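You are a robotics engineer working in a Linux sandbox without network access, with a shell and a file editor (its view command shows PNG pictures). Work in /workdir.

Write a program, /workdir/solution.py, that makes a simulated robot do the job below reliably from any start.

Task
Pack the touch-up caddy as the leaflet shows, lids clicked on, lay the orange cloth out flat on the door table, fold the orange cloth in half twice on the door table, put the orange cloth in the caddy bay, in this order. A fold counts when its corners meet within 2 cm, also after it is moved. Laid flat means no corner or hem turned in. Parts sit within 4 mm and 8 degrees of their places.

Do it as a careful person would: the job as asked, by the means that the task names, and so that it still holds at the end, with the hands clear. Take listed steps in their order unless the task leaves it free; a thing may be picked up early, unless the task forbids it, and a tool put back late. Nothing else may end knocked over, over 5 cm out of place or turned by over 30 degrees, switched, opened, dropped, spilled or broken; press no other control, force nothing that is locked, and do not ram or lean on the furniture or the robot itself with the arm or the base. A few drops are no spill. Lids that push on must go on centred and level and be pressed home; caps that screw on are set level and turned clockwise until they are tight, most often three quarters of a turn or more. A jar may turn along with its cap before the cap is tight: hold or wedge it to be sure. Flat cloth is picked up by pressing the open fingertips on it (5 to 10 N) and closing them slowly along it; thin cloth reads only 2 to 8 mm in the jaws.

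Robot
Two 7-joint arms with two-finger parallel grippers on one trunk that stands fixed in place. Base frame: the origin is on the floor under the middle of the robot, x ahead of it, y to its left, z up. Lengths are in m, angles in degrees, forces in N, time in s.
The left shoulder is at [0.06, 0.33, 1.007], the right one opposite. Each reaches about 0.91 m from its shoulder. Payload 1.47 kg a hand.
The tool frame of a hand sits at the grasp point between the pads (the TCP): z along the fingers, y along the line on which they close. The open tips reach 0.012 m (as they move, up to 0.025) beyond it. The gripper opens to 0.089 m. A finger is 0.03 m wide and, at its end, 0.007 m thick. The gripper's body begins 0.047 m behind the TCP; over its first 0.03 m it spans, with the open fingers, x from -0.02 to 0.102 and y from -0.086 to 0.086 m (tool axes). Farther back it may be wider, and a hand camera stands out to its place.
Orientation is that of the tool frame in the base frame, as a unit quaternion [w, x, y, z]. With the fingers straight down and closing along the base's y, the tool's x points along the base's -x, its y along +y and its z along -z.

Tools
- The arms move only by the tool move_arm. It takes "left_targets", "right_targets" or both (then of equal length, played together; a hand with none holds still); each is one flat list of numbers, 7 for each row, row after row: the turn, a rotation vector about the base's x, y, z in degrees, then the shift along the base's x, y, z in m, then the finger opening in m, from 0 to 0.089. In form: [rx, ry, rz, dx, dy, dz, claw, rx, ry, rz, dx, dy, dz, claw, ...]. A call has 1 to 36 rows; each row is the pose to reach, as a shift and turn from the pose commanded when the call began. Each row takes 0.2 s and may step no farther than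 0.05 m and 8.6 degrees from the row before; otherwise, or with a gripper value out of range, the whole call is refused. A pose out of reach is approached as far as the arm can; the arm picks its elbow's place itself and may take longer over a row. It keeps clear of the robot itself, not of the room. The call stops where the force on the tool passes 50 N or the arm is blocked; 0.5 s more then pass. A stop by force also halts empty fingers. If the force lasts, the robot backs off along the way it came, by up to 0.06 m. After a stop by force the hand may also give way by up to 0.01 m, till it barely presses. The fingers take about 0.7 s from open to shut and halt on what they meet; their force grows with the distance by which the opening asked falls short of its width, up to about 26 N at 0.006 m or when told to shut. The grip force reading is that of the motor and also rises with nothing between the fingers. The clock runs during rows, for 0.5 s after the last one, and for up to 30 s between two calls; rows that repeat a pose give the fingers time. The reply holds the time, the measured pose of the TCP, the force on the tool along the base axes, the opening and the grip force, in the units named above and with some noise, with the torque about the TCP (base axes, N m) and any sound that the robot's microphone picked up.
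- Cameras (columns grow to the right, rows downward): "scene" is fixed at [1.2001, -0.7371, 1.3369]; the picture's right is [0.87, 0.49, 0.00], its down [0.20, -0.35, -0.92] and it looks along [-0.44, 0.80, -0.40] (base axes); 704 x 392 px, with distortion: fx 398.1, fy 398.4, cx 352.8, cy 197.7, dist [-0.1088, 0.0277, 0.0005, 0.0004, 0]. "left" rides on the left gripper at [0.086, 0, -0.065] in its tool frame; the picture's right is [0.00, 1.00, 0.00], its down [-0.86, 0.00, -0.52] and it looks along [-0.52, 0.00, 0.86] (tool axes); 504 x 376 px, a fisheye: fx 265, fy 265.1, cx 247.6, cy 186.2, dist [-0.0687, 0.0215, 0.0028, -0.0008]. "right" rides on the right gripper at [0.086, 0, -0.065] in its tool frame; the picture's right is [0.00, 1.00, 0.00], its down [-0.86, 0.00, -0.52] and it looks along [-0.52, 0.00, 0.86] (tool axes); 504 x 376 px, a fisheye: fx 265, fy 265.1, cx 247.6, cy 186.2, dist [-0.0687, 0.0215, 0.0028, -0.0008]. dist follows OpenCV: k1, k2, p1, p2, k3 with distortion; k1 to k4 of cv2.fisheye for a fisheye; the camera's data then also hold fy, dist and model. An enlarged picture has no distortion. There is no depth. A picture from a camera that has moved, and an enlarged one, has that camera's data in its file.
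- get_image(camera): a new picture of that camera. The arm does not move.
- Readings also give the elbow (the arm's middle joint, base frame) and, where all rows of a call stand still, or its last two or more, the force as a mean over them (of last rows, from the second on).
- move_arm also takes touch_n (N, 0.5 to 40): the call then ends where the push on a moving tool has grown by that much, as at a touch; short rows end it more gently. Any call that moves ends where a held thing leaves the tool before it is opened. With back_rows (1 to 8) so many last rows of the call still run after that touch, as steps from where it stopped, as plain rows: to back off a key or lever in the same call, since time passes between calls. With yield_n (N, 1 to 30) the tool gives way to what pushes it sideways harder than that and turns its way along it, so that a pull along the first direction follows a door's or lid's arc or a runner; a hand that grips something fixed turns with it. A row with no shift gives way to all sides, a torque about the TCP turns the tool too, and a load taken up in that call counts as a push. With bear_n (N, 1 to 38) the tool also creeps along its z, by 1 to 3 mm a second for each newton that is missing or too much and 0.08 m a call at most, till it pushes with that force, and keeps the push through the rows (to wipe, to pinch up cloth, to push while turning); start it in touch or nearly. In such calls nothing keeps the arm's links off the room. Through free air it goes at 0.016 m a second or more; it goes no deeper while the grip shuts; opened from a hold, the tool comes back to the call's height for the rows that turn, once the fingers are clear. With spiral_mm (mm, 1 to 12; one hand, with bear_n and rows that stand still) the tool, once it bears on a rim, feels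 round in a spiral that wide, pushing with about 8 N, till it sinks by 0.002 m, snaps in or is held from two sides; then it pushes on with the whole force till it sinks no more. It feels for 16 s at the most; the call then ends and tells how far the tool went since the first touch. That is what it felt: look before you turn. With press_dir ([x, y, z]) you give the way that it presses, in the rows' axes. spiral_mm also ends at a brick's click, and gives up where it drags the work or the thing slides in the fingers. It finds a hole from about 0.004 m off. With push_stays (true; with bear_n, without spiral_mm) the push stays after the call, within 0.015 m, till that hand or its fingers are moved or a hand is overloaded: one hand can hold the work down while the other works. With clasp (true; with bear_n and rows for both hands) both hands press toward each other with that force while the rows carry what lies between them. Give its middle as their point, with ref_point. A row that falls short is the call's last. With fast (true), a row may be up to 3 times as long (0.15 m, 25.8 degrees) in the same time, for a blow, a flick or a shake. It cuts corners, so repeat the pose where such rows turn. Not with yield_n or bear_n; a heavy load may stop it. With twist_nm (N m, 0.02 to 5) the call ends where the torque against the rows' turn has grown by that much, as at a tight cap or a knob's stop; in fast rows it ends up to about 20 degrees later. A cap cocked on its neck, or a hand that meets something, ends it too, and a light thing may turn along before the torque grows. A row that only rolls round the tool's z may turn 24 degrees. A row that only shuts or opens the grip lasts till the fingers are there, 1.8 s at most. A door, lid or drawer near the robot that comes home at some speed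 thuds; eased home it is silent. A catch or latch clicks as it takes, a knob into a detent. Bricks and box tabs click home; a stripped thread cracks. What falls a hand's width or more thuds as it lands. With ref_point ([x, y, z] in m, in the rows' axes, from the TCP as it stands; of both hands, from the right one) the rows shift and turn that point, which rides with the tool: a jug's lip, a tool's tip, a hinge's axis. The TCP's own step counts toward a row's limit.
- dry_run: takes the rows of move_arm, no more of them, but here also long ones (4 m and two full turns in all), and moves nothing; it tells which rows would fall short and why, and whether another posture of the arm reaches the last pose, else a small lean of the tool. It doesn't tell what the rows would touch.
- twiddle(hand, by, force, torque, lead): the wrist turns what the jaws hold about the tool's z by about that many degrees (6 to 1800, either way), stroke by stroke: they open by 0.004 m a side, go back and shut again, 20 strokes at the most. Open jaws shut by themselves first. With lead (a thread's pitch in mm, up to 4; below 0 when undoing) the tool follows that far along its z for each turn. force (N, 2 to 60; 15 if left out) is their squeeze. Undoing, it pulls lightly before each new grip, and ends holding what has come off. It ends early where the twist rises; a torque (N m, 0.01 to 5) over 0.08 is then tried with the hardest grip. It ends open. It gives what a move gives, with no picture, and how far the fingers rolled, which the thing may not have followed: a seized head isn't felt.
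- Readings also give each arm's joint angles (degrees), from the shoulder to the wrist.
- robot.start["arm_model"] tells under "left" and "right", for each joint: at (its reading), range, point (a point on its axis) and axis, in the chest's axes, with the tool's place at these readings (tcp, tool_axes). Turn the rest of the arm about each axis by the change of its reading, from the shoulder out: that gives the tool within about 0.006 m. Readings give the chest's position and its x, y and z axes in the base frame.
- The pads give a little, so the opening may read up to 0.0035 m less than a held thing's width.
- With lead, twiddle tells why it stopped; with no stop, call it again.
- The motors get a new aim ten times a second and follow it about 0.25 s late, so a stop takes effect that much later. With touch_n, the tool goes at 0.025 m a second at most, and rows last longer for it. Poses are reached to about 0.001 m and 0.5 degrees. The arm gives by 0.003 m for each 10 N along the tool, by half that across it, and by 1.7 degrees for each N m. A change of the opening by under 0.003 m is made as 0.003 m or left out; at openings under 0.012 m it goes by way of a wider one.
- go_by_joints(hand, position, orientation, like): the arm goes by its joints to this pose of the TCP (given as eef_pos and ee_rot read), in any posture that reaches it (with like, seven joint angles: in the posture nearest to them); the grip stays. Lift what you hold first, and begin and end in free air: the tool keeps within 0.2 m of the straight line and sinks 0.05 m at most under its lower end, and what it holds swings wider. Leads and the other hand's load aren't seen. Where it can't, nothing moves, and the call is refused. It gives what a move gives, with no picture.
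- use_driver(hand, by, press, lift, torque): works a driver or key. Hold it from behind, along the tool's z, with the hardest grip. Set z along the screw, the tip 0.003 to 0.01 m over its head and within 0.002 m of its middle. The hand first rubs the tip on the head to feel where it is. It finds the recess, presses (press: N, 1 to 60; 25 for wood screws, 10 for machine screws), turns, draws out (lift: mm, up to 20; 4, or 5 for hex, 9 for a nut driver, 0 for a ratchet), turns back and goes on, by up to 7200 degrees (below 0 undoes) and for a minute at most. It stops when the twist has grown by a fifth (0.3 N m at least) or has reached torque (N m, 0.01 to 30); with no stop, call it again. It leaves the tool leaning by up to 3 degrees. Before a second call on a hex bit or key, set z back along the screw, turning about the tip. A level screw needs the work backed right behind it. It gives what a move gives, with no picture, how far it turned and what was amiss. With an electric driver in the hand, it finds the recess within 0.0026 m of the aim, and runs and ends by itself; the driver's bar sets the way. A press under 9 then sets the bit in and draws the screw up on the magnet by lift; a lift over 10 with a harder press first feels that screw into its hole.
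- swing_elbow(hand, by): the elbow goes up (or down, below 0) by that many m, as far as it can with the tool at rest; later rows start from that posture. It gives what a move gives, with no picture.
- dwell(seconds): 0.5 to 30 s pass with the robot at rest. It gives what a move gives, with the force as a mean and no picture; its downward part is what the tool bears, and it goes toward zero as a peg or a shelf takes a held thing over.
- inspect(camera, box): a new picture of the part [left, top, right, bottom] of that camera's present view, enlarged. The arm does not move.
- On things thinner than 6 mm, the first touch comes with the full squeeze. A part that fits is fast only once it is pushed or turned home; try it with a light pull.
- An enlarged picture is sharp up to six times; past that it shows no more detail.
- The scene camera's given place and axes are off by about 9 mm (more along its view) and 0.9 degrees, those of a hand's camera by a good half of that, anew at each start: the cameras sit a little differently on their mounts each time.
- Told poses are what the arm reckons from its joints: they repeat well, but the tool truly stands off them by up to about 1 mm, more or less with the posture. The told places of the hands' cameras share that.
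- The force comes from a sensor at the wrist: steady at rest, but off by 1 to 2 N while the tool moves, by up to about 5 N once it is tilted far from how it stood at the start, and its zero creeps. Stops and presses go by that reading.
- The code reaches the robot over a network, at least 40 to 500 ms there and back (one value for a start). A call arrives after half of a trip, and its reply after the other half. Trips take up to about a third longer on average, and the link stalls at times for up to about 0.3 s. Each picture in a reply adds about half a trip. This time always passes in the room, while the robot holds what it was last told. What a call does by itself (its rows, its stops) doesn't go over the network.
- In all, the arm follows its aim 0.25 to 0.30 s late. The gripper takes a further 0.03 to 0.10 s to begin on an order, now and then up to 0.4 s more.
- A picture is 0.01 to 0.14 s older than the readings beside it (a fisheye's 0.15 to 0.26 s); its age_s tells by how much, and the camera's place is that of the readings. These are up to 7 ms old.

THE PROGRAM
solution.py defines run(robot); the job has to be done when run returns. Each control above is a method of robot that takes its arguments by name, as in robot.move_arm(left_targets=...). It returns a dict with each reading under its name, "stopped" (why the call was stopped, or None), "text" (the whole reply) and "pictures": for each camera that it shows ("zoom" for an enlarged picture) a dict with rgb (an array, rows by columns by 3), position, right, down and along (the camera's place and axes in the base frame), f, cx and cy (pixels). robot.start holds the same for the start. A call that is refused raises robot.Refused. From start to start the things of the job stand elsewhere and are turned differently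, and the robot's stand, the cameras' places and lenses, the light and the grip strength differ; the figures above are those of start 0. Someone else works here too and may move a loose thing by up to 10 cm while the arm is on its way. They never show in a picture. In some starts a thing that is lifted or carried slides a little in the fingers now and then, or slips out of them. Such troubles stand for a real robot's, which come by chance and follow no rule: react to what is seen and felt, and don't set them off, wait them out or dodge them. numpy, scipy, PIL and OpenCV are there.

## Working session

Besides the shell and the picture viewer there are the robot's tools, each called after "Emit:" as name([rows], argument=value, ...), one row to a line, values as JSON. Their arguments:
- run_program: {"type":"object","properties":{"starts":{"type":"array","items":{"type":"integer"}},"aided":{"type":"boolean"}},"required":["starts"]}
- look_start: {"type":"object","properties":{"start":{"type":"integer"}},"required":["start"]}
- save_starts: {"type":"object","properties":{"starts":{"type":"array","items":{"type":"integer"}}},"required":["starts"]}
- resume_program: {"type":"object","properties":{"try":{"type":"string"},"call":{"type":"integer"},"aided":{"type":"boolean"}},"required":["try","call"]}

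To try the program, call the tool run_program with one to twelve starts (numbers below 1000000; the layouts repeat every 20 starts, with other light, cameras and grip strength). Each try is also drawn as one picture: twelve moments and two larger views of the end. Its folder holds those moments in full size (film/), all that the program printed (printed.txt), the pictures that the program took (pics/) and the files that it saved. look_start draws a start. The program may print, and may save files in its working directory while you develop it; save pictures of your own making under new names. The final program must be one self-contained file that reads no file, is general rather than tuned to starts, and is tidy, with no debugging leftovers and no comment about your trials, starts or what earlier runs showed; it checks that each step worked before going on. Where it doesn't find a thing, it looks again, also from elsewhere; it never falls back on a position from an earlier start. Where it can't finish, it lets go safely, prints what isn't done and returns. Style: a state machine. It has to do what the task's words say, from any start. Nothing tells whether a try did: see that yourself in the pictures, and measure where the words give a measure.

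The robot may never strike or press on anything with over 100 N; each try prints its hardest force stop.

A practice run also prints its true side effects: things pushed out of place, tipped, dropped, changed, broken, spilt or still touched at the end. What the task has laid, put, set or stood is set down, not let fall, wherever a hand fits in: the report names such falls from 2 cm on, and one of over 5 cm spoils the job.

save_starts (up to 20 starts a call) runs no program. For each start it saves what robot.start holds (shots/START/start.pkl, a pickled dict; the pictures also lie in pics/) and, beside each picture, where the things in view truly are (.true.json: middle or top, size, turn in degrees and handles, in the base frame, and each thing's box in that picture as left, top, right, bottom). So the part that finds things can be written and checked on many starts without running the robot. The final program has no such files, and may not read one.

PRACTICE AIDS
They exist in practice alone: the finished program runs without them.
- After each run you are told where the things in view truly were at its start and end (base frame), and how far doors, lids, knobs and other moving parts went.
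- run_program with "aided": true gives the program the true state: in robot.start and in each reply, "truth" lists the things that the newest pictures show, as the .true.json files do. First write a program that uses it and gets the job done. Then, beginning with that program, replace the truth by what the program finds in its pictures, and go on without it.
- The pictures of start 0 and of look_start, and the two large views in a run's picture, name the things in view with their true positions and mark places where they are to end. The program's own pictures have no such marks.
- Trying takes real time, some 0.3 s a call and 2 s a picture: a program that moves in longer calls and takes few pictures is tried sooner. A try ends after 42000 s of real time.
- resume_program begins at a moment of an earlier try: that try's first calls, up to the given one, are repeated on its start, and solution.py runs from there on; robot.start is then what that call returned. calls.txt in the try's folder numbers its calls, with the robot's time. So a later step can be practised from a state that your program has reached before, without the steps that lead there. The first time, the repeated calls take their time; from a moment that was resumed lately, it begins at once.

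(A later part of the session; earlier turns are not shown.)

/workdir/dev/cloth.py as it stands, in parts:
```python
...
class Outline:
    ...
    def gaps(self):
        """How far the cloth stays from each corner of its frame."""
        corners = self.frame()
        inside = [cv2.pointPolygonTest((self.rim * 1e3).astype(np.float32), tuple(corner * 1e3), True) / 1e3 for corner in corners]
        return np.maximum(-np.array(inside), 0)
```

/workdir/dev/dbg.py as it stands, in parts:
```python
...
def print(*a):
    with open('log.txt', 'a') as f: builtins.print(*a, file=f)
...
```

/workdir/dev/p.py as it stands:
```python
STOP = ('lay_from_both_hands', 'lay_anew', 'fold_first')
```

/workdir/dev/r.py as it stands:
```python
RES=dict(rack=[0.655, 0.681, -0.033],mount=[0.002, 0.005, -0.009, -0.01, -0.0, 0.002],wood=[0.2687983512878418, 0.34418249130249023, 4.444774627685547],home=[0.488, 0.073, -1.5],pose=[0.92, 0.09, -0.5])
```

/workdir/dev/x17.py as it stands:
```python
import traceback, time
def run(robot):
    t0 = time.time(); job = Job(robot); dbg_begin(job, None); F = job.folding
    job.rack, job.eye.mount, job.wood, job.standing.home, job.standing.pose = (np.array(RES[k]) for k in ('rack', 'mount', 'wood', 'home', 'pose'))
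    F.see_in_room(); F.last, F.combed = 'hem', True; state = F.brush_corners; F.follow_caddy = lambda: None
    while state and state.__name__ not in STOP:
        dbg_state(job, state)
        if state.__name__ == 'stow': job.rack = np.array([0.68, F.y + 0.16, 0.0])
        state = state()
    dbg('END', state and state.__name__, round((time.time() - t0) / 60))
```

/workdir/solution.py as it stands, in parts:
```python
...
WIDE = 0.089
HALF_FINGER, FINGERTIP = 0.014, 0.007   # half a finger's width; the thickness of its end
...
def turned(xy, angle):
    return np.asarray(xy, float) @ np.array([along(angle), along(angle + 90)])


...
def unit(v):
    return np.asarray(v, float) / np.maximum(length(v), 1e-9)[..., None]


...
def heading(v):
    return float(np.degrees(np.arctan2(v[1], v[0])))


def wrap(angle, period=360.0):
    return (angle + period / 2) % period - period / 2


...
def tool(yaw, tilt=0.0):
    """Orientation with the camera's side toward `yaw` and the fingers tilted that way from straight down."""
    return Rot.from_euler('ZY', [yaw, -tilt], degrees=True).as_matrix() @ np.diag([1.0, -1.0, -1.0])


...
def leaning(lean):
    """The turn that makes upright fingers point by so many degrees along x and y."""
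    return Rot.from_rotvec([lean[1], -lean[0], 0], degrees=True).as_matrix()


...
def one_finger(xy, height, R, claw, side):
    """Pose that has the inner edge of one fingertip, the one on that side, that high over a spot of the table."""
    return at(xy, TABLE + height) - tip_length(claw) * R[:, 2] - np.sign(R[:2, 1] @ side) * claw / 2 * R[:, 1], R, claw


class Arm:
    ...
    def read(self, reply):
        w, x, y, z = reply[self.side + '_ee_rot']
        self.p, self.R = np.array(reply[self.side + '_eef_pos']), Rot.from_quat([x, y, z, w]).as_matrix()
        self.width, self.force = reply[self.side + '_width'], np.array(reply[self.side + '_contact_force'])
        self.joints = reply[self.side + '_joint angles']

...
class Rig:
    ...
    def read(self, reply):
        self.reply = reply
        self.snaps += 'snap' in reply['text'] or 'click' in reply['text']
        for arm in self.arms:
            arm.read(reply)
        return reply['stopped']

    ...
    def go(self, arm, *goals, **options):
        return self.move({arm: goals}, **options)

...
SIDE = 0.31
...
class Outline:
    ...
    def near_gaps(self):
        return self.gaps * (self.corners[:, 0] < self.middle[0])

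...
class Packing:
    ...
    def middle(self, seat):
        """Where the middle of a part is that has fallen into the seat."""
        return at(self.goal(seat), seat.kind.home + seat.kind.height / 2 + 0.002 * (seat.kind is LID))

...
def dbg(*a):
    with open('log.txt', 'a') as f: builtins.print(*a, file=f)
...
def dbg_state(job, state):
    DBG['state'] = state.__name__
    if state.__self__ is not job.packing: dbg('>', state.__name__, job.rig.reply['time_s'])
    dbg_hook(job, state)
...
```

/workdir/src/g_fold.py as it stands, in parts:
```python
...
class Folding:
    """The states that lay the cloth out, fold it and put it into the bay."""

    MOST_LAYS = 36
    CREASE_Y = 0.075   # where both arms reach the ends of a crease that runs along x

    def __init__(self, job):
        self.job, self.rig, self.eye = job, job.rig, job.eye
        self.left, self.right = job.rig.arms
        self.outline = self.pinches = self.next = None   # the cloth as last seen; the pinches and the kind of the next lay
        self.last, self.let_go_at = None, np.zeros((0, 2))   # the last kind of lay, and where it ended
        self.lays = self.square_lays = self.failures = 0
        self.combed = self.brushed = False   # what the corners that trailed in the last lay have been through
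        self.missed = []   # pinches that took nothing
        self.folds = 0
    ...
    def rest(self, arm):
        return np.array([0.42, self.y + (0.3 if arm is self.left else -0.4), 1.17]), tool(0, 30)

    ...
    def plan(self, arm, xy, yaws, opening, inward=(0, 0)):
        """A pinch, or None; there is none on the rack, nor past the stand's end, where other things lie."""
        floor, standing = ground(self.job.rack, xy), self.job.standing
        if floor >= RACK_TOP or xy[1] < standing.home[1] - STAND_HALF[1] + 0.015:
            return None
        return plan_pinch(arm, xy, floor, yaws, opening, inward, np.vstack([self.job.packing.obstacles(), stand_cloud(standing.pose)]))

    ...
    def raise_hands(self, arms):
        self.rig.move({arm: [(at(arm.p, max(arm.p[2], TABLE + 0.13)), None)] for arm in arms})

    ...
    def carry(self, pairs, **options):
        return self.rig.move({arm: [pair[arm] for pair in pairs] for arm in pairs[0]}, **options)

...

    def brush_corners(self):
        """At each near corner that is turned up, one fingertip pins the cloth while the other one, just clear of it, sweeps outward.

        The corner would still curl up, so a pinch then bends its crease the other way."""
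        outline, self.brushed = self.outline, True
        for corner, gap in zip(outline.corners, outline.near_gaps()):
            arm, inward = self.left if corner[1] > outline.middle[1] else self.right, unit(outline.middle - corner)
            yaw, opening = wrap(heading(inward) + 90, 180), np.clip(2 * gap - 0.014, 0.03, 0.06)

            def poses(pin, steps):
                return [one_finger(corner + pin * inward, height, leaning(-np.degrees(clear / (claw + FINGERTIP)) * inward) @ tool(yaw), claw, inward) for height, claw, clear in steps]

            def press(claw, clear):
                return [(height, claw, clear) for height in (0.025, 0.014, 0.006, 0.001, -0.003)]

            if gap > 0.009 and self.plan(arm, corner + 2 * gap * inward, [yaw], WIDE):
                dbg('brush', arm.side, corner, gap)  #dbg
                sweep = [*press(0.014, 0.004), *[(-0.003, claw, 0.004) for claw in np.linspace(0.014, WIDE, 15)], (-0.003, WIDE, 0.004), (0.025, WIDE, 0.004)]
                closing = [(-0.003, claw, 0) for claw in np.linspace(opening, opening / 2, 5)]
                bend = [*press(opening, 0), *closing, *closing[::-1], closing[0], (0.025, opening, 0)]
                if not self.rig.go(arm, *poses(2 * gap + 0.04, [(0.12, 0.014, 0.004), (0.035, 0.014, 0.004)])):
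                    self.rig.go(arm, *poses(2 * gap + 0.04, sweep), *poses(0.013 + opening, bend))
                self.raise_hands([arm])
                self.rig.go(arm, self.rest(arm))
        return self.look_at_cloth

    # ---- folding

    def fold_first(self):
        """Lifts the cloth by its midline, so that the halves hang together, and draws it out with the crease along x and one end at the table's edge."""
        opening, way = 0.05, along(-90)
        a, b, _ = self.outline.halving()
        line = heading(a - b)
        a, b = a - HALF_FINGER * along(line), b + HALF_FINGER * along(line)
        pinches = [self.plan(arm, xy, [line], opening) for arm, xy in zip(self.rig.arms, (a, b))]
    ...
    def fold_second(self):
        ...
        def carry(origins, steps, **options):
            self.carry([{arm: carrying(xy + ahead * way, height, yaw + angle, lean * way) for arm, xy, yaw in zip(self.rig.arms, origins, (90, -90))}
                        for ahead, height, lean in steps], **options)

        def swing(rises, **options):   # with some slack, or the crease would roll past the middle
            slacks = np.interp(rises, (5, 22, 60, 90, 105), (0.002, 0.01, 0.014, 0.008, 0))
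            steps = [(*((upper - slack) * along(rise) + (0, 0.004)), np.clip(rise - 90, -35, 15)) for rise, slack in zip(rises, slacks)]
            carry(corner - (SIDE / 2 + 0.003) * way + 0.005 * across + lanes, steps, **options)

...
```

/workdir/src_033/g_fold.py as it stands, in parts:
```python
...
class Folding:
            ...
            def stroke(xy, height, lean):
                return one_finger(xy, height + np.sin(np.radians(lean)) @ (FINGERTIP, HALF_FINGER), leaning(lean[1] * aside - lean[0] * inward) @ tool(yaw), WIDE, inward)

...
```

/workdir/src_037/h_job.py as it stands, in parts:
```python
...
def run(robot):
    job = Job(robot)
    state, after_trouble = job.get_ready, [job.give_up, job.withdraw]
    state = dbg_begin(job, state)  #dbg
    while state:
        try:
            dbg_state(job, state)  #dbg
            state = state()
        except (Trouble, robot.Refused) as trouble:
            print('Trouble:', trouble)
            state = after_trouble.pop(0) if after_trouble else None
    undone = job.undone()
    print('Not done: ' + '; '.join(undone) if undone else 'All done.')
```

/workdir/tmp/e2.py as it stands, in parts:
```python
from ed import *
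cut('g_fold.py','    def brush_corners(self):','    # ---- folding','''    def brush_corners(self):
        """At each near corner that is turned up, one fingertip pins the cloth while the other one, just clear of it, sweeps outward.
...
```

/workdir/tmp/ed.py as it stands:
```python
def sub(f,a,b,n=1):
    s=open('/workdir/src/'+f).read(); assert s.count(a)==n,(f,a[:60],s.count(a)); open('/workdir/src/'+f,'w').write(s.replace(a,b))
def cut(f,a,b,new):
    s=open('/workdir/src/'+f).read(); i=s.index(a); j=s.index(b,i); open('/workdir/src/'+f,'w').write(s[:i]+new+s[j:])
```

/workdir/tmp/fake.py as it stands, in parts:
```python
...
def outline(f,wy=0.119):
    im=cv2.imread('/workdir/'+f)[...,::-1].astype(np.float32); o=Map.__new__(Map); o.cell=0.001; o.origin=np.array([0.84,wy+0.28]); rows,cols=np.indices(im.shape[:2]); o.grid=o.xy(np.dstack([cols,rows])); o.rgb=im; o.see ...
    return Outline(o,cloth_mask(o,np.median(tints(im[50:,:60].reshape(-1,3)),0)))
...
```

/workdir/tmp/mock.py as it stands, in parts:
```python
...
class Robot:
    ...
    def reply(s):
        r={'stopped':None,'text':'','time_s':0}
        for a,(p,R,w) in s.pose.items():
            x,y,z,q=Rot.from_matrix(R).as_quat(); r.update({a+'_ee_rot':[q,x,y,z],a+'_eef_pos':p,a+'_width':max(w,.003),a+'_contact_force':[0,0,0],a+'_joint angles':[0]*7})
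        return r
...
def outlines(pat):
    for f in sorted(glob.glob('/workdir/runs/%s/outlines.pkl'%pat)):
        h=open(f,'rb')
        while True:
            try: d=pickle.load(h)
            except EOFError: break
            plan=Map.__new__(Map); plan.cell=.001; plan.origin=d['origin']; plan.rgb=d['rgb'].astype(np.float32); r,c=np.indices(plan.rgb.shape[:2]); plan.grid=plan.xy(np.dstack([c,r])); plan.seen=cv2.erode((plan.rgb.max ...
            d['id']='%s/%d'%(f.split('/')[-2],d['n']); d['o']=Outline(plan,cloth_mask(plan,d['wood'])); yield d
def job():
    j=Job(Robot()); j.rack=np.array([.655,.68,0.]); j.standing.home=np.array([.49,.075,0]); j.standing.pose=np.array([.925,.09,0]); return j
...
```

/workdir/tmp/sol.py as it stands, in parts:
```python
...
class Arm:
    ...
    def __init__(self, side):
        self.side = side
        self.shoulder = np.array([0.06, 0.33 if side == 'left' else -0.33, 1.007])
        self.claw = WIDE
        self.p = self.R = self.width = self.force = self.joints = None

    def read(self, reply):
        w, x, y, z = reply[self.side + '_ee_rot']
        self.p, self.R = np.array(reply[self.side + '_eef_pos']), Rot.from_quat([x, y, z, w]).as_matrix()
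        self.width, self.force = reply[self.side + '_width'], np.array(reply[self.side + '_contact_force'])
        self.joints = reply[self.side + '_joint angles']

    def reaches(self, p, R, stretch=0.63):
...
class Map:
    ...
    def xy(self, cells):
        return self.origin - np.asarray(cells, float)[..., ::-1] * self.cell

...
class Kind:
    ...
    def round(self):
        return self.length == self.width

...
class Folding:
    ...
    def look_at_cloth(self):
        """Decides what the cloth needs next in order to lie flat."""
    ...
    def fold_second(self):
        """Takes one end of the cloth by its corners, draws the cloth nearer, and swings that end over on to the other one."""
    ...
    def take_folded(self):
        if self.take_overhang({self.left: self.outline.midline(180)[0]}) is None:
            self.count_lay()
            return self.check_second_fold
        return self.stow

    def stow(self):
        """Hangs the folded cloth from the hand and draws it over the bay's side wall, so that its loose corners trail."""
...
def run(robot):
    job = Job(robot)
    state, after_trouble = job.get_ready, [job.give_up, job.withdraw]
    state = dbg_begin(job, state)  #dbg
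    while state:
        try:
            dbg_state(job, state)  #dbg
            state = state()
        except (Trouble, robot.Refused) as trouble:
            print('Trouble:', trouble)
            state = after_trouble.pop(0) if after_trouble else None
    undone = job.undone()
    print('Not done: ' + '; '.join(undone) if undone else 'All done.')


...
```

```bash
cd /workdir; python - <<'EOF'
from PIL import Image
im=Image.open('runs/041_start30/see01.png').crop((60,290,220,410)).resize((640,480),Image.LANCZOS); im.save('tmp/z.png')
EOF
sed -n '/def move(self/,/return None/p' src/a_motion.py | head -5; sed -n 1,82p src/b_vis.py | tail -34
```

```text
    def move(self, plans, step=0.045, still=0, **options):
        """Each arm of `plans` passes its equally many goals (position, orientation[, opening]), where None keeps a value. Returns why it stopped, if so."""
        aim = [(arm.p, arm.R, arm.claw) for arm in plans]
        track = [aim]
        for goals in zip(*plans.values()):


class Eye:
    """The left hand's camera."""

    def __init__(self, rig):
        self.rig, self.arm, self.mount = rig, rig.left, np.zeros(6)

    def pose(self, position, yaw=0.0, tilt=31.0):
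        R = tool(yaw, tilt)
        return np.asarray(position) - R @ CAMERA_PLACE, R

    def look(self, centre, half, z=TABLE):
        """Enlarges the part of the picture that shows this patch."""
        patch = at(np.asarray(centre[:2]) + np.array([(a, b) for a in (-1, 0, 1) for b in (-1, 0, 1)]) * half, z)
        d = ((patch - self.arm.p) @ self.arm.R - CAMERA_PLACE) @ CAMERA_AXES
        lens = self.rig.robot.start['pictures']['left']
        size = np.array(lens['rgb'].shape[1::-1])
        angle = np.arccos(unit(d)[:, 2:])
        pixels = [lens['cx'], lens['cy']] + lens['f'] * unit(d[:, :2]) * angle * (1 + lens['dist'][0] * angle ** 2)
        low, high = np.clip(pixels.min(0) - 6, 0, size - 40), np.clip(pixels.max(0) + 6, 40, size)
        reply = self.rig.robot.inspect(camera='left', box=[int(v) for v in (*low, *high)])
        self.truth = reply.get('truth')  #dbg
        return View(reply['pictures']['zoom'], self.mount)


# ---------------------------------------------------------------- the caddy

RACK_TOP, BAY_FLOOR = 0.904, 0.885
PITCH = 0.07
SLOT_X, STRIP_X, MARKER_Y = 0.045, 0.0295, 0.035
BAY_MIDDLE, BAY_HALF = np.array([-0.1245, 0.0]), np.array([0.0995, 0.11])
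```

View /workdir/tmp/z.png

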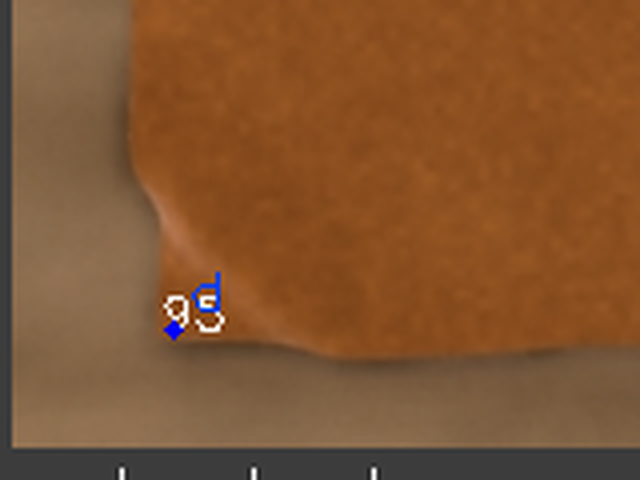

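```bash
cd /workdir; cat > tmp/e3.py <<'EOF'
from ed import *
cut('g_fold.py','    def brush_corners(self):','    # ---- folding','''    def stroke(self, arm, pin, inward, claws, clear=0.0):
        """One fingertip pins the cloth at a spot; the outer one passes through these openings, that far clear of the cloth."""
        def pose(height, claw):
            return one_finger(pin, height, leaning(-np.degrees(clear / (claw + FINGERTIP)) * inward) @ tool(wrap(heading(inward) + 90, 180)), claw, inward)

        if not self.rig.go(arm, pose(0.07, claws[0]), pose(0.035, claws[0])):
            down = [pose(height, claws[0]) for height in (0.022, 0.013, 0.006, 0.001)]
            self.rig.go(arm, *down, *[pose(-0.003, claw) for claw in (claws[0], *claws, claws[-1])], pose(0.03, claws[-1]))

    def brush_corners(self):
        """Sweeps out each near corner that is turned up, then arches it a little, which takes the curl out of its crease."""
        outline, self.brushed = self.outline, True
        for corner, gap in zip(outline.corners, outline.near_gaps()):
            arm, inward = self.left if corner[1] > outline.middle[1] else self.right, unit(outline.middle - corner)
            if gap > 0.009 and self.plan(arm, corner + 2 * gap * inward, [wrap(heading(inward) + 90, 180)], WIDE):
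                dbg('brush', arm.side, corner, gap)  #dbg
                self.stroke(arm, corner + (2 * gap + 0.04) * inward, inward, np.linspace(0.014, WIDE, 15), 0.004)
                if gap > 0.016:
                    self.stroke(arm, corner + 0.053 * inward, inward, [0.04, 0.036, 0.032, 0.028, 0.028, 0.032, 0.036, 0.04, 0.044])
                self.raise_hands([arm])
                self.rig.go(arm, self.rest(arm))
        return self.look_at_cloth

''')
EOF
cd tmp; python e3.py; cd ..; ./mk.sh dev/r.py dev/x17.py dev/p.py; grep -c 'def stroke' solution.py
```

```text
1
```

Emit:
resume_program(try="030_start30", call=75, aided=true)

```text
start 30: the program ran to its end; ended at 190 s after 14 calls; force stops 0; side effects: none; picture: runs/042_start30/film.png
truly, at the start (base frame, m): white touch-up jar middle [0.47, 0.748, 0.906], turned 90.0 degrees; white wax stick middle [0.59, 0.68, 0.892], turned 90.0 degrees; sage touch-up jar middle [0.47, 0.612, 0.906], turned 90.0 degrees; sage wax stick middle [0.614, 0.751, 0.892], turned 78.0 degrees; walnut touch-up jar middle [0.47, 0.68, 0.906], turned 90.0 degrees; walnut wax stick middle [0.59, 0.612, 0.892], turned 90.0 degrees; stain marker middle [0.5, 0.646, 0.921], turned 90.0 degrees; jar lid middle [0.53, 0.612, 0.891], turned 90.0 degrees; jar lid middle [0.53, 0.68, 0.891], turned 90.0 degrees; jar lid middle [0.53, 0.748, 0.891], turned 90.0 degrees; orange cloth middle [0.749, 0.396, 0.901], its own corners [[0.771, 0.347, 0.881], [0.839, 0.421, 0.883], [0.783, 0.464, 0.916], [0.658, 0.288, 0.881]], 28% lying open; door table top [0.7, 0.5, 0.88], turned 90.0 degrees; caddy bay top [0.531, 0.68, 0.885], turned 90.0 degrees; leaflet middle [0.485, 0.072, 1.013], turned 89.0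 degrees; touch-up caddy middle [0.57, 0.68, 0.892], turned 90.0 degrees; teal t-shirt middle [0.556, -0.252, 0.918], its own corners (two of the hem, then the upper outer ends) [[0.637, -0.264, 0.882], [0.548, -0.279, 0.881], [0.537, -0.152, 0.881], [0.61, -0.328, 0.882]], the middle of its top edge [0.468, -0.192, 0.882], 16% lying open
truly, at the end (base frame, m): white touch-up jar middle [0.47, 0.748, 0.906], turned 90.0 degrees; white wax stick middle [0.59, 0.68, 0.892], turned 90.0 degrees; sage touch-up jar middle [0.47, 0.612, 0.906], turned 90.0 degrees; sage wax stick middle [0.614, 0.751, 0.892], turned 78.0 degrees; walnut touch-up jar middle [0.47, 0.68, 0.906], turned 90.0 degrees; walnut wax stick middle [0.59, 0.612, 0.892], turned 90.0 degrees; stain marker middle [0.5, 0.646, 0.921], turned 90.0 degrees; jar lid middle [0.53, 0.612, 0.891], turned 90.0 degrees; jar lid middle [0.53, 0.68, 0.891], turned 90.0 degrees; jar lid middle [0.53, 0.748, 0.891], turned 90.0 degrees; orange cloth middle [0.58, 0.115, 0.881], its own corners [[0.435, -0.047, 0.89], [0.742, -0.032, 0.881], [0.733, 0.276, 0.881], [0.424, 0.261, 0.891]], 98% lying open; door table top [0.7, 0.5, 0.88], turned 90.0 degrees; caddy bay top [0.531, 0.68, 0.885], turned 90.0 degrees; teal t-shirt middle [0.556, -0.252, 0.918], its own corners (two of the hem, then the upper outer ends) [[0.637, -0.264, 0.882], [0.548, -0.279, 0.881], [0.537, -0.152, 0.881], [0.61, -0.328, 0.882]], the middle of its top edge [0.468, -0.192, 0.882], 16% lying open
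```

```bash
cd /workdir; cut -c1-200 runs/042_start30/log.txt; cat src/f_pack.py
```

```text
SEE 0  None t 169.0 share 1.004 sides [318. 315. 307. 306.] gaps [27.  4.  4.  2.] 0.98 d [307. 440. 290. 308. 402. 288.] z [ 9.  1.  1. 16.]
> brush_corners 169.0
brush left [0.416 0.268] 0.02692310188546807
> look_at_cloth 187.1
SEE 1 look_at_cloth hem t 189.6 share 1.010 sides [317. 316. 307. 306.] gaps [9. 3. 3. 2.] 0.98 d [307. 440. 308. 308. 433. 310.] z [10.  1.  1. 11.]
END lay_from_both_hands 2


# ---------------------------------------------------------------- the job, as states that each return the next one

@dataclass(eq=False)
class Seat:
    kind: Kind
    colour: str
    spot: np.ndarray   # in the rack's frame
    tries: int = 0
    filled: bool = False


class Packing:
    """The states that find the caddy and pack it."""

    PECKS = np.vstack([np.zeros((1, 2)), 0.0011 * along(np.arange(0, 360, 60)), 0.002 * along(np.arange(15, 360, 36))])

    def __init__(self, job):
        self.job, self.rig, self.eye, self.arm = job, job.rig, job.eye, job.rig.left
        self.seats, self.loose, self.strays = [], [], []
        self.doubtful, self.overview = [], None    # parts that are not where they were; the view that showed it
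        self.seat = self.way = None                # the seat being filled, and how
        self.span = self.opening = self.load = self.held = None   # of the part in the hand
        self.refused = []                          # where lids that did not go on were set down
        self.missed = []                           # where parts could not be taken
        self.facing = UP                           # the top of the stray part that was set down last
        self.let_go_at = None                      # where a part was last set down
        self.vain_looks = self.rescues = self.snaps = 0
        self.chance = np.random.default_rng(0)

    def goal(self, seat):
        return np.array([*placed(self.job.rack, seat.spot), self.job.rack[2]])

    def middle(self, seat):
        """Where the middle of a part is that has fallen into the seat."""
        return at(self.goal(seat), seat.kind.home + seat.kind.height / 2 + 0.002 * (seat.kind is LID))

    def free_seats(self, kind, colour):
        return [seat for seat in self.seats if seat.kind is kind and seat.colour == colour and not seat.filled]

    def known(self):
        return [Part(s.kind, s.colour, self.goal(s), s.kind.home) for s in self.seats if s.filled] + self.loose + self.strays

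    def obstacles(self, but=None):
        return np.vstack([caddy_cloud(self.job.rack)] + [part.cloud() for part in self.known() if part is not but])

    def travel(self, p, R, claw, *then, **options):
        """Rises over the parts and goes to a pose, turning the way round that the wrist can."""
        high = at(self.arm.p, max(self.arm.p[2], 1.0))
        halfway = tool(*(angles(self.arm.R) + angles(R)) / 2)
        return self.rig.go(self.arm, (high, None), ((high + p) / 2, halfway), (p, R, claw), *then, **options)

    # ---- looking

    def look_down(self, xy, half, z, yaw=10.0):
        """A close view from straight above a spot."""
        self.travel(*self.eye.pose(at(xy, 1.11), yaw, 28), 0.07, still=1)
        return self.eye.look(xy, half, z)

    def refit_rack(self, view, reaches):
        rack, _, agreeing = fit_rims([view.picture], self.eye.mount, RACK_RIMS, self.job.rack, RACK_TOP, reaches)
        dbg('   rack', (rack - self.job.rack) * [1e3, 1e3, 1], round(agreeing, 2))  #dbg
        if agreeing > 0.4:
            self.job.rack = rack
        return agreeing > 0.4

    def find_caddy(self):
        for y in (0.6, 0.35, 0.75, 0.1):
            self.rig.go(self.arm, self.eye.pose([0.55, y, 1.33], 0, 28), still=1)
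            view = self.eye.look((0.62, y), (0.2, 0.3))
            self.job.rack = spot_rack(view, (0.62, y), (0.22, 0.35))
            if self.job.rack is not None and self.calibrate(view):
                return self.survey_parts
        raise Trouble('the caddy was not found')

    def calibrate(self, far_view):
        """Finds the camera's mount and the rack's pose from views at several turns, and lists the seats."""
        pictures = [far_view.picture]
        for y, yaw in ((0.06, 0), (0.0, 75), (0.0, -40), (-0.06, 0)):
            self.rig.go(self.arm, self.eye.pose(at(placed(self.job.rack, (0.02, y)), 1.11), self.job.rack[2] + yaw, 25), still=2)
            pictures.append(self.eye.look(placed(self.job.rack, (0.018, 0)), (0.05, 0.12), RACK_TOP).picture)
        rack, mount, agreeing = fit_rims(pictures, np.zeros(6), RACK_RIMS, self.job.rack, RACK_TOP, (0.008, 0.005, 0.003, 0.0015, 0.001), True)
        dbg('rack', rack, mount, agreeing)  #dbg
        if agreeing < 0.7:
            return False
        self.job.rack, self.eye.mount = rack, mount
        view = View(far_view.picture, mount)
        self.job.wood = wood_tint(view, rack)
        columns = list(zip(read_strips(view, self.job.wood, rack), COLUMNS))
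        self.seats = ([Seat(STICK, paint, np.array([SLOT_X, y])) for paint, y in columns] + [Seat(JAR, paint, np.array([0, y])) for paint, y in columns]
                      + [Seat(LID, 'black', np.array([0, y])) for y in COLUMNS] + [Seat(MARKER, 'walnut', np.array([0, MARKER_Y]))])
        return True

    def survey_parts(self):
        """Lists the loose parts in and around the caddy; each look that misses a part is made from another side."""
        job, first = self.job, self.overview is None
        middle = placed(job.rack, ((-0.09, 0.02), (-0.05, 0.14), (0.05, 0.02), (0.08, 0.18))[self.vain_looks % 4])
        self.travel(*self.eye.pose(at(middle - (0.02, 0), 1.29), 0, 25), WIDE, still=1)
        self.rig.raise_elbow(self.arm)
        view = self.eye.look(middle, 0.22)
        rough = spot_rack(view, middle, 0.3) if not self.refit_rack(view, (0.003, 0.0015)) else None
        if rough is not None:
            job.rack = rough
            self.refit_rack(view, (0.004, 0.002))
        self.loose = [part for part in self.loose if spot_part(view, job.wood, part.kind, part.colour, part.pose, 0.005, part.top) is not None]
        self.overview, self.seat, self.strays, self.doubtful = (view, middle), None, [], []
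        marks = [Part(STICK, '', at(placed(job.rack, (STRIP_X, y)), job.rack[2]), RACK_TOP - STICK.height) for y in COLUMNS]
        marks += [Part(MARKER, '', at(placed(job.rack, (0, MARKER_Y)), 0), RACK_TOP - MARKER.height)] + self.known()
        lacking = Counter((s.kind, s.colour) for s in self.seats if not s.filled) - Counter((part.kind, part.colour) for part in self.loose)
        for kind, colour in sorted(lacking.elements(), key=lambda sort: -sort[0].width):
            z = BAY_FLOOR + kind.height
            pose = spot_part(view, job.wood, kind, colour, middle, 0.22, z, marks)
            if pose is not None:
                foot = ground(job.rack, pose)
                pose[:2] = view.points(view.pixels(at(pose, z)), foot + kind.height)
                marks.append(Part(kind, colour, pose, foot))
            if first and pose is not None:
                self.loose.append(marks[-1])
            else:
                self.doubtful.append((kind, colour, pose))
        dbg('loose', [(p.kind.name[0], p.colour[:2], np.round(p.pose[:2], 3).tolist()) for p in self.loose] if first else len(self.loose), 'doubt', [(k.name, c, p) for k, c, p in self.doubtful])  #dbg
        return self.examine if self.doubtful else self.check_rack

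    def misses(self, xy):
        return sum(length(xy[:2] - spot) < 0.015 for spot in self.missed)

    def sight(self, views, kind, colour, centre, half):
        axis = UP if kind.round else at(along(self.job.rack[2] + 90), 0)
        homes = [np.r_[self.middle(seat), axis] for seat in self.free_seats(kind, colour)]
        return Sighting(views, self.job.wood, self.job.rack, self.known()).find(kind, colour, centre, half, homes, 1.0 if self.misses(centre) % 2 else 0.91)

    def sight_closely(self, kind, colour, xy):
        views = []
        for aside in ((-0.02, -0.08), (-0.08, 0), (-0.02, 0.08)):
            place = np.maximum(xy[:2] + aside, (TABLE_NEAR + 0.02, self.job.rack[1] - 0.25))   # clear of the robot and of the leaflet
            self.travel(*self.eye.pose(at(place, 1.13), 10, 28), WIDE, still=1)
            views.append(self.eye.look(xy, 0.07, RACK_TOP))
        dbg_views(self, views, kind, colour, xy)  #dbg
        return self.sight(views, kind, colour, xy, 0.03)

    def examine(self):
        """Looks from three sides at a part that has moved or fallen: it may stand as it should, sit in its seat, or have strayed."""
        kind, colour, guess = self.doubtful.pop(0)
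        view, middle = self.overview
        far = self.sight([view], kind, colour, middle, 0.22)
        spots = [xy for xy in (self.let_go_at, guess, far and far.middle) if xy is not None] + [self.goal(seat) for seat in self.free_seats(kind, colour)]
        stray = next(filter(None, (self.sight_closely(kind, colour, xy) for xy in spots)), None)
        if stray:
            part, floor = stray.as_part(), ground(self.job.rack, stray.middle)
            seat = min(self.free_seats(kind, colour), key=lambda seat: length(self.middle(seat) - stray.middle))
            by_the_strips = kind is STICK and floor == RACK_TOP
            if stray.slant < 7 and length(self.middle(seat) - stray.middle) < 0.003:
                self.seat = seat
            elif stray.slant < 0.5 and abs(part.foot - floor) < 0.001 and not by_the_strips and not self.misses(stray.middle):
                self.loose.append(part)
            else:
                stray.axis = -stray.axis if kind is LID and stray.slant > 70 and stray.axis @ self.facing < 0 else stray.axis
                self.strays.append(stray)
            dbg('   EXAMINED', kind.name, colour, stray.middle, stray.axis, 'seat' if self.seat else 'stray' if stray in self.strays else 'loose', true_near(self.eye.truth, stray.middle))  #dbg
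        else: dbg('   NOT FOUND', kind.name, colour)  #dbg
        if self.doubtful:
            return self.examine
        self.let_go_at = None
        return self.press_lid if self.seat and self.seat.kind is LID else self.check_rack

    def check_rack(self):
        """Measures the rack from close by, and sees whether the part just let go sits in its seat."""
        seat = self.seat
        view = self.look_down(self.goal(seat) if seat else placed(self.job.rack, (0.02, 0)), (0.07, 0.19), RACK_TOP)
        steady = self.refit_rack(view, (0.002, 0.001))
        if seat:
            top = seat.kind.home + seat.kind.height
            view = self.eye.look(self.goal(seat), 0.045, top)
            pose = spot_part(view, self.job.wood, seat.kind, seat.colour, self.goal(seat), 0.006, top)
            if pose is not None:
                pose = measure_part(view, self.eye.mount, Part(seat.kind, seat.colour, pose, seat.kind.home))
                dbg('   seated', (own(self.job.rack, pose) - seat.spot) * 1e3, wrap(pose[2] - self.job.rack[2], 180))  #dbg
                straight = seat.kind.round or abs(wrap(pose[2] - self.job.rack[2], 180)) < 4
                seat.filled = straight and length(own(self.job.rack, pose) - seat.spot) < 0.004
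            if not (seat.filled and steady):
                return self.survey_parts
        return self.choose_part

    # ---- taking

    def choose_part(self):
        """Sees to stray parts first. Of the leaflet's present step, it takes the part that is easiest to get at."""
        waiting = [s for s in self.seats if not s.filled]
        if not waiting:
            return self.job.standing.note_place
        step = [s for s in waiting if s.kind is waiting[0].kind and s.tries < 9]
        if not step or self.rescues > 20:
            raise Trouble(f'the {waiting[0].colour} {waiting[0].kind.name} could not be packed')
        for stray in self.strays:
            hold = plan_hold(self.arm, stray, self.job.rack, self.obstacles(stray), self.chance)
            if (not hold or self.misses(stray.middle) % 3 == 2) and self.nudge(stray.as_part(), stray.as_part().pose, self.obstacles(stray)):
                self.missed.append(stray.middle[:2])
                return self.survey_parts
            if hold:
                return self.take_stray(stray, hold)
        choices = [(plan_transfer(self.arm, part, self.goal(seat), self.obstacles(part)), seat)
                   for seat in step for part in self.loose if part.kind is seat.kind and part.colour == seat.colour]
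        if not choices:
            self.vain_looks += 1
            step[0].tries += 1
            return self.survey_parts
        self.way, self.seat = max(choices, key=lambda choice: choice[0].merit - 0.02 * length(choice[0].part.pose[:2] - self.goal(choice[1])[:2]))
        self.seat.tries += 1
        self.vain_looks, self.snaps = 0, self.rig.snaps
        return self.take_part

    def grasp(self, p, R, span, opening, body, slack):
        """Comes down around the points of a part and shuts the fingers. Lets go again unless they hold something of its width."""
        rig, arm = self.rig, self.arm
        over = p + (body[:, 2].max() - (p + hand_points(opening) @ R.T)[:, 2].min() + 0.008) * UP
        blocked = self.travel(at(p, max(over[2], 1.0)), R, opening, (over, R))
        blocked = blocked or rig.go(arm, (p, R), step=0.005, touch_n=4) or arm.p[2] > p[2] + 0.002
        if not blocked:
            rig.go(arm, (None, None, span - 0.008))
        dbg('   held', blocked, arm.width, (arm.p - p) * 1e3, arm.force)  #dbg
        self.span, self.opening, self.load = arm.width, opening, (body - arm.p) @ arm.R
        if blocked or abs(arm.width - span) > slack:
            self.missed.append(body.mean(0)[:2])
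            self.release()
            return False
        return True

    def release(self):
        self.rig.go(self.arm, (None, None, self.opening), (None, None), (self.arm.p + 0.03 * UP, None))

    def take_part(self):
        arm, part = self.arm, self.way.part
        dbg('==', part.kind.name, part.colour, self.rig.reply['time_s'])  #dbg
        self.loose.remove(part)
        view = self.look_down(part.pose, 0.05, part.top, self.way.take_yaw)
        pose = spot_part(view, self.job.wood, part.kind, part.colour, part.pose, 0.008, part.top)
        if pose is None:
            dbg('   GONE')  #dbg
            self.missed.append(part.pose[:2])
            return self.survey_parts
        part.pose = pose
        part.pose = measure_part(view, self.eye.mount, part)
        self.way = way = plan_transfer(arm, part, self.goal(self.seat), self.obstacles())
        dbg('   at', part.pose, 'room %.4f' % way.room, way.turn, way.tilt, round(way.shift, 3), round(way.take_yaw), true_near(self.eye.truth, part.pose))  #dbg
        if way.room < 0.001:
            if self.nudge(part, self.goal(self.seat), self.obstacles()):
                return self.survey_parts
            return self.move_part(part, UP if part.kind.round else at(along(part.pose[2] + 90), 0))
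        if not self.grasp(*way.hand(part.pose, part.foot, way.take_yaw), way.span, way.opening, part.cloud(), 0.002):
            return self.survey_parts
        self.held = (at(part.pose, part.foot) - arm.p) @ arm.R * (1, 0, 1), arm.R
        return self.seat_part

    def nudge(self, part, goal, cloud):
        """Slides a part that the fingers cannot get around into the open. False if there is no way."""
        rig, arm = self.rig, self.arm
        nudge = plan_nudge(arm, part, goal, cloud)
        if nudge:
            (p, R), shift = nudge
            self.rescues += 1
            self.travel(at(p, 1.0), R, 0, (p + 0.012 * UP, R))
            rig.go(arm, (p - 0.004 * UP, R), step=0.004, touch_n=2)
            dbg('   nudge', shift, (arm.p - p) * 1e3, arm.force)  #dbg
            rig.go(arm, (arm.p + shift, None), step=0.005, bear_n=2.5, press_dir=[0, 0, -1])
            rig.go(arm, (arm.p + 0.03 * UP, None))
        return bool(nudge)

    def move_part(self, part, axis):
        """Deals with a part that cannot go straight into its seat as with a stray one that has this axis."""
        stray = Stray(part.kind, part.colour, at(part.pose, part.foot + part.kind.height / 2), axis, 0.0)
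        hold = plan_hold(self.arm, stray, self.job.rack, self.obstacles(), self.chance)
        return self.take_stray(stray, hold) if hold else self.survey_parts

    def take_stray(self, stray, hold):
        """Takes a stray part, rights it as far as the wrist allows, and sets it down in the open."""
        dbg('== STRAY', stray.kind.name, stray.colour, self.rig.reply['time_s'], angles(hold.R), hold.span, hold.opening, hold.last_tilt)  #dbg
        self.rescues += 1
        self.strays, stray.axis = [other for other in self.strays if other is not stray], hold.axis
        if self.grasp(hold.p, hold.R, hold.span, hold.opening, stray.cloud(), 0.005):
            self.opening, self.missed = hold.span + 0.012, []
            if stray.kind is STICK and 20 < stray.slant < 70:   # its lower end may be under the rim of a hole
                self.rig.go(self.arm, (self.arm.p + at(0.01 * along(heading(hold.axis)), 0.01), None), step=0.005)
            self.set_down(hold.last_tilt)
            self.facing = self.arm.R @ hold.R.T @ hold.axis
        return self.survey_parts

    # ---- carrying and seating

    def holds(self):
        return abs(self.arm.width - self.span) < 0.002

    def is_loaded(self):
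        """Whether anything is between the fingers, even if it has slid."""
        return self.arm.width > self.arm.claw + 0.002

    def holding(self, xy, z, yaw):
        """Hand pose that has the held part's foot there."""
        foot, taken = self.held
        R = Rot.from_euler('z', yaw - 90 - heading(taken[:, 1]), degrees=True).as_matrix() @ taken
        return at(xy, z) - R @ foot, R

    def foot(self):
        return self.arm.p + self.arm.R @ self.held[0]

    def carry(self, relief, end, gate, margin):
        """Takes the held part to just over a pose, no higher than the things on the way ask for. False if it slid or was stopped."""
        arm, width = self.arm, self.arm.width
        route = plan_carry(relief, np.vstack([self.load, hand_points(self.span)]), (arm.p, arm.R), end, gate, margin)
        route = dbg_carry(self, route)  #dbg
        for leg in (route[:-5], route[-5:]):
            if self.rig.go(arm, *leg, step=0.025) or abs(arm.width - width) > 0.002:
                dbg('   CARRY', str(self.rig.reply['stopped'])[:60], self.arm.width, arm.p)  #dbg
                return False
        return True

    def set_down(self, tilt):
        """Lowers the held part on to open ground, with the hand as near that tilt as there is room for, and lets go."""
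        rig, arm, relief = self.rig, self.arm, Relief(self.job.rack, self.obstacles())
        tilts = np.linspace(tilt, angles(arm.R)[1], 2 + int(abs(tilt - angles(arm.R)[1]) / 6)) if self.is_loaded() else ()
        end = next(filter(None, (plan_set_down(arm, relief, self.job.rack, self.load, self.opening, tilt) for tilt in tilts)), None)
        if end:
            self.carry(relief, end, (arm.p[:2] + end[0][:2]) / 2, 0.012 if self.holds() else 0.026)
        if self.is_loaded():
            rig.go(arm, (arm.p + (TABLE - 0.012 - (arm.p + self.load @ arm.R.T)[:, 2].min()) * UP, None), step=0.004, touch_n=3)
        self.let_go_at = (arm.p + arm.R @ self.load.mean(0))[:2]
        dbg('   set down', end and (end[0], angles(end[1]), (arm.p - end[0]) * 1e3), self.holds())  #dbg
        self.release()

    def seat_part(self):
        """Lowers the part into its seat; where it lands on the rim, it is lifted and tried a little aside."""
        rig, arm, rack, kind, goal = self.rig, self.arm, self.job.rack, self.seat.kind, self.goal(self.seat)
        end = self.holding(goal, kind.mouth + 0.002, self.way.leave_yaw)
        gate = end[0][:2] + placed(rack, (-0.065, self.seat.spot[1])) - goal[:2]
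        if not self.carry(Relief(rack, self.obstacles()), end, gate, 0.016 if kind in (JAR, MARKER) else 0.008):   # a tall part may hang lower after a slip
            return self.put_down
        bottom = kind.mouth - 0.004 if kind is STICK else kind.home
        rig.go(arm, end, step=0.005, touch_n=3)
        for count, peck in enumerate(self.PECKS):
            aim = goal[:2] + turned(peck, goal[2])
            aside = at(aim - self.foot()[:2], 0)
            if count:
                rig.go(arm, (arm.p + 0.003 * UP, None))
            rig.go(arm, (arm.p + aside, None), (arm.p + aside + (bottom - self.foot()[2]) * UP, None), step=0.004, touch_n=3)
            if count in (0, 16) or self.foot()[2] < kind.entered: dbg('   peck', count, (self.foot() - at(goal, kind.mouth)) * 1e3, arm.width, str(heard(rig))[:40])  #dbg
            if not self.holds():
                break
            if self.foot()[2] < kind.entered:
                self.release()
                return self.press_lid if kind is LID else self.check_rack
        return self.put_down

    def put_down(self):
        """Sets a part that would not go in down, so that it can be taken afresh. A lid that fails twice is upside down and is turned over."""
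        part, held = self.way.part, self.holds()
        dbg('   PUT DOWN', self.arm.width)  #dbg
        self.set_down(self.way.tilt)
        if held and part.kind is LID:
            twice = any(length(part.pose[:2] - xy) < 0.01 for xy in self.refused)
            if twice:
                return self.move_part(Part(LID, part.colour, at(self.let_go_at, 0), ground(self.job.rack, self.let_go_at)), -UP)
            self.refused.append(self.let_go_at)
        return self.survey_parts

    def press_lid(self):
        """Presses on the lid's middle with the fingertips, harder and harder, until it snaps home. A lid that stays high is taken off again."""
        rig, arm, goal, top = self.rig, self.arm, self.goal(self.seat), LID.home + LID.height
        yaw = angles(arm.R)[0]
        tilt = arm.least_tilt(goal[:2] + HALF_FINGER * along(yaw), top - 0.04, yaw)
        p, R = tip_pose(goal[:2] + min(0.004 * tilt, HALF_FINGER) * along(yaw), top, yaw, tilt, 0.008)
        for force in (24, 38, None):
            rig.go(arm, (p + 0.014 * UP, R, 0.008), (p + 0.007 * UP, R), still=1)
            if force:
                rig.go(arm, (None, None), still=force // 3, bear_n=force, press_dir=[0, 0, -1])
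            else:
                rig.go(arm, (p - 0.036 * UP, None), step=0.003, still=1)
            dbg('   thumb', force, tilt, (arm.p - p) * 1e3, arm.force, heard(rig))  #dbg
            proud = arm.p[2] - p[2]
            rig.go(arm, (arm.p + 0.055 * UP, None), step=0.015)
            if rig.snaps > self.snaps:
                return self.check_rack
        if proud < 0.006:
            print('A lid is pressed down, but was not heard to snap.')
            return self.check_rack
        return self.move_part(Part(LID, self.seat.colour, goal, LID.home + 0.002), UP)
```

```bash
cd /workdir; cat > tmp/e4.py <<'EOF'
from ed import *
sub('g_fold.py',"[0.04, 0.036, 0.032, 0.028, 0.028, 0.032, 0.036, 0.04, 0.044]","[0.04, 0.036, 0.031, 0.026, 0.026, 0.031, 0.036, 0.04, 0.044]")
sub('g_fold.py',"MOST_LAYS = 36","MOST_LAYS = 40")
sub('h_job.py',"""        try:
            dbg_state(job, state)  #dbg
""","""        print(f'{job.rig.reply["time_s"]:.0f} s:', state.__name__.replace('_', ' '))
        try:
            dbg_state(job, state)  #dbg
""")
sub('g_fold.py',"carry(corner - (SIDE / 2 + 0.003) * way + 0.005 * across + lanes, steps, **options)","carry(corner - SIDE / 2 * way + turned(self.ALLOWANCE, angle) + lanes, steps, **options)")
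sub('g_fold.py',"""crease that runs along x
""","""crease that runs along x
    ALLOWANCE = (-0.003, 0.005)   # the upper layers of the second fold creep by this much the other way when the cloth is let go and carried
""")
EOF
cd tmp; python e4.py; cd ..; ./mk.sh final; grep -c . solution.py; grep -nE 'dbg|truth|DBG|open\(' solution.py; python - <<'EOF'
import ast,re,builtins
src=open('/workdir/solution.py').read(); t=ast.parse(src)
defs=[n.name for n in ast.walk(t) if isinstance(n,(ast.FunctionDef,ast.ClassDef))]+[x.id for n in t.body if isinstance(n,ast.Assign) for tg in n.targets for x in ast.walk(tg) if isinstance(x,ast.Name)]+[a.asname or a.name for n in t.body if isinstance(n,(ast.Import,ast.ImportFrom)) for a in n.names]
print('unused',[d for d in set(defs) if len(re.findall(r'\b'+d+r'\b',src))<2])
attrs={x.attr for x in ast.walk(t) if isinstance(x,ast.Attribute) and isinstance(x.ctx,ast.Store)}; loads={x.attr for x in ast.walk(t) if isinstance(x,ast.Attribute) and isinstance(x.ctx,ast.Load)}
print('attrs never read',attrs-loads)
stored={x.id for x in ast.walk(t) if isinstance(x,ast.Name) and isinstance(x.ctx,ast.Store)}|{a.arg for x in ast.walk(t) if isinstance(x,ast.arguments) for a in x.args+x.kwonlyargs+[y for y in (x.vararg,x.kwarg) if y]}|set(defs)|set(dir(builtins))|{h.name for h in ast.walk(t) if isinstance(h,ast.ExceptHandler)}
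print('undefined',{x.id for x in ast.walk(t) if isinstance(x,ast.Name)}-stored)
for f in ast.walk(t):
    if isinstance(f,ast.FunctionDef):
        st={x.id for x in ast.walk(f) if isinstance(x,ast.Name) and isinstance(x.ctx,ast.Store)}|{a.arg for a in f.args.args}; ld={x.id for x in ast.walk(f) if isinstance(x,ast.Name) and isinstance(x.ctx,ast.Load)}
        if st-ld-{'_','self'}: print(f.name,st-ld-{'_','self'})
EOF
grep -n '#' solution.py | grep -v '# ----' | sed 's/.*#/#/' | cut -c1-150 | tr '\n' ' '
```

```text
1677
unused []
attrs never read {'force'}
undefined set()
# half a finger's width; the thickness of its end # The least and the greatest tints of each shade on a part's top, against those of the bare wood. # height of the fingertips over the part's foot # z of the foot as it enters its seat # z of the foot when it is surely in # z of the foot when it is home # is redder than wood in the shade # of the tool against the part # of the fingers along the tool's x # of the part between the fingers # of the tool # Outlines as rows of (radius, height, shade from there on), round the axis that points to the part's top or along a stick. # a part's sides mirror the wood and lie in the shade # least score of a part that is really there # greatest slant from which a part settles as it should when it is let go # the fingers, the floor # dust on the table is whitish too # it neither sinks in nor floats # of the part, once the jaws have lined it up # a stick has flat sides # In the stand's own frame x runs away from the robot; the board leans toward the robot, over the base plate. # on the rim # that it is a corner of the cloth, in degrees # openings from which the fingers pinch, and take an overhang # how much of an overhang the fingers take # x at which the cloth hangs in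 front of the table # least opening with cloth between the shut fingers # the finger on this side keeps its place while the other one closes on it; zero: both move # in the rack's frame # parts that are not where they were; the view that showed it # the seat being filled, and how # of the part in the hand # where lids that did not go on were set down # where parts could not be taken # the top of the stray part that was set down last # where a part was last set down # clear of the robot and of the leaflet # its lower end may be under the rim of a hole # a tall part may hang lower after a slip # where both arms reach the ends of a crease that runs along x # the upper layers of the second fold creep by this much the other way when the cloth is let go and carried # the cloth as last seen; the pinches and the kind of the next lay # the last kind of lay, and where it ended # what the corners that trailed in the last lay have been through # pinches that took nothing # the layers' corners lie on each other # a steep touch-down tucks corners under # from the left corner to each hand # with some slack, or the crease would roll past the middle # pose of the caddy's rack; tints of its bare wood 
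```

```bash
cd /workdir; cat > tmp/e5.py <<'EOF'
from ed import *
sub('a_motion.py',"self.width = self.force = self.joints","self.width = self.joints")
sub('a_motion.py',"""        self.width, self.force = reply[self.side + '_width'], np.array(reply[self.side + '_contact_force'])
        self.joints = reply[self.side + '_joint angles']
""","""        self.width, self.joints = reply[self.side + '_width'], reply[self.side + '_joint angles']
        self.force = np.array(reply[self.side + '_contact_force'])  #dbg
""")
sub('h_job.py',"""        except (Trouble, robot.Refused) as trouble:
            print('Trouble:', trouble)""","""        except Exception as trouble:   # whatever it is, the hands have to let go safely
            print('Cannot go on:', repr(trouble))""")
EOF
cd tmp; python e5.py; cd ..; ./mk.sh final; cp solution.py tmp/sol.py; cat > tmp/mk3.py <<'EOF'
from mock import *
sol.table_edge=lambda *a:.37; n=Counter()
for k,d in enumerate(outlines(sys.argv[1])):
    o=d['o']; j=job(); F=j.folding; F.outline=o; F.see=lambda *a:o; F.last=d['last']; F.eye.look=lambda *a:None; F.find_corner=lambda c,a:c; F.failures=k%3; F.combed=F.last in('hem','square'); F.square_lays=k%5+1; F.follow_caddy=lambda:None
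    st=F.look_at_cloth(); n[st.__name__,F.next]+=1; r0=j.rig.robot.rows; st()
    if st.__name__=='brush_corners': print(d['id'],(o.near_gaps()*1e3).round(),j.rig.robot.rows-r0, F.look_at_cloth().__name__, [p.xy.round(2) for p in F.pinches or () if p])
    if .5<o.share<.54 and o.gaps.max()<.011: F.fold_second(); F.take_folded(); F.stow()
print(n)
EOF
cd tmp; timeout 500 python mk3.py '037_*' 2>&1 | tail -30 | cut -c1-220
```

```text
037_start300/7 [11.  4.  0.  0.] 41 lay_from_both_hands [array([ 0.71, -0.01]), array([ 0.48, -0.05])]
037_start301/8 [ 4.  0.  0. 22.] 58 lay_from_both_hands [array([ 0.7 , -0.03]), array([ 0.45, -0.03])]
037_start301/9 [ 3.  0.  0. 21.] 59 lay_from_both_hands [array([ 0.7 , -0.03]), array([ 0.45, -0.03])]
037_start301/10 [20.  3.  0.  0.] 59 lay_from_both_hands [array([ 0.7 , -0.03]), array([ 0.45, -0.03])]
037_start301/11 [21.  0.  0.  4.] 61 lay_from_both_hands [array([ 0.7 , -0.03]), array([ 0.46, -0.01])]
037_start301/12 [21.  0.  0.  5.] 61 lay_from_both_hands [array([ 0.7 , -0.03]), array([ 0.47, -0.01])]
037_start302/11 [ 3.  0.  0. 16.] 39 lay_from_both_hands [array([ 0.7 , -0.09]), array([ 0.45, -0.08])]
037_start302/12 [16.  0.  0.  4.] 40 lay_from_both_hands [array([ 0.7 , -0.09]), array([ 0.45, -0.08])]
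037_start307/7 [ 6.  0.  0. 11.] 39 lay_from_both_hands [array([ 0.7 , -0.02]), array([ 0.45, -0.01])]
037_start309/16 [13.  6.  0.  0.] 40 lay_from_both_hands [array([0.71, 0.12]), array([ 0.72, -0.1 ])]
037_start309/17 [ 4.  0.  0. 12.] 40 lay_from_both_hands [array([0.7 , 0.09]), array([ 0.71, -0.11])]
037_start309/21 [39.  0.  0.  4.] 60 lay_from_both_hands [array([ 0.71, -0.11]), array([ 0.47, -0.07])]
037_start309/22 [34.  0.  0.  5.] 59 lay_from_both_hands [array([0.72, 0.14]), array([ 0.72, -0.11])]
037_start309/23 [35.  0.  0.  5.] 59 lay_from_both_hands [array([0.72, 0.14]), array([ 0.72, -0.11])]
037_start314/7 [ 5. 13.  0.  0.] 40 lay_from_both_hands [array([ 0.7 , -0.03]), array([ 0.45, -0.03])]
037_start314/8 [ 5. 14.  0.  0.] 40 lay_from_both_hands [array([ 0.7 , -0.03]), array([ 0.45, -0.04])]
037_start314/9 [ 5. 14.  0.  0.] 40 lay_from_both_hands [array([ 0.7 , -0.03]), array([ 0.45, -0.04])]
037_start314/10 [14.  0.  0.  5.] 41 lay_from_both_hands [array([ 0.7 , -0.03]), array([ 0.45, -0.03])]
037_start317/10 [ 7. 16.  0.  0.] 40 lay_from_both_hands [array([ 0.67, -0.04]), array([ 0.42, -0.05])]
Counter({('lay_anew', None): 68, ('lay_from_both_hands', 'hem'): 37, ('lay_from_both_hands', 'square'): 37, ('brush_corners', None): 19, ('lay_from_both_hands', 'diagonal'): 18, ('fold_first', None): 11})
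```

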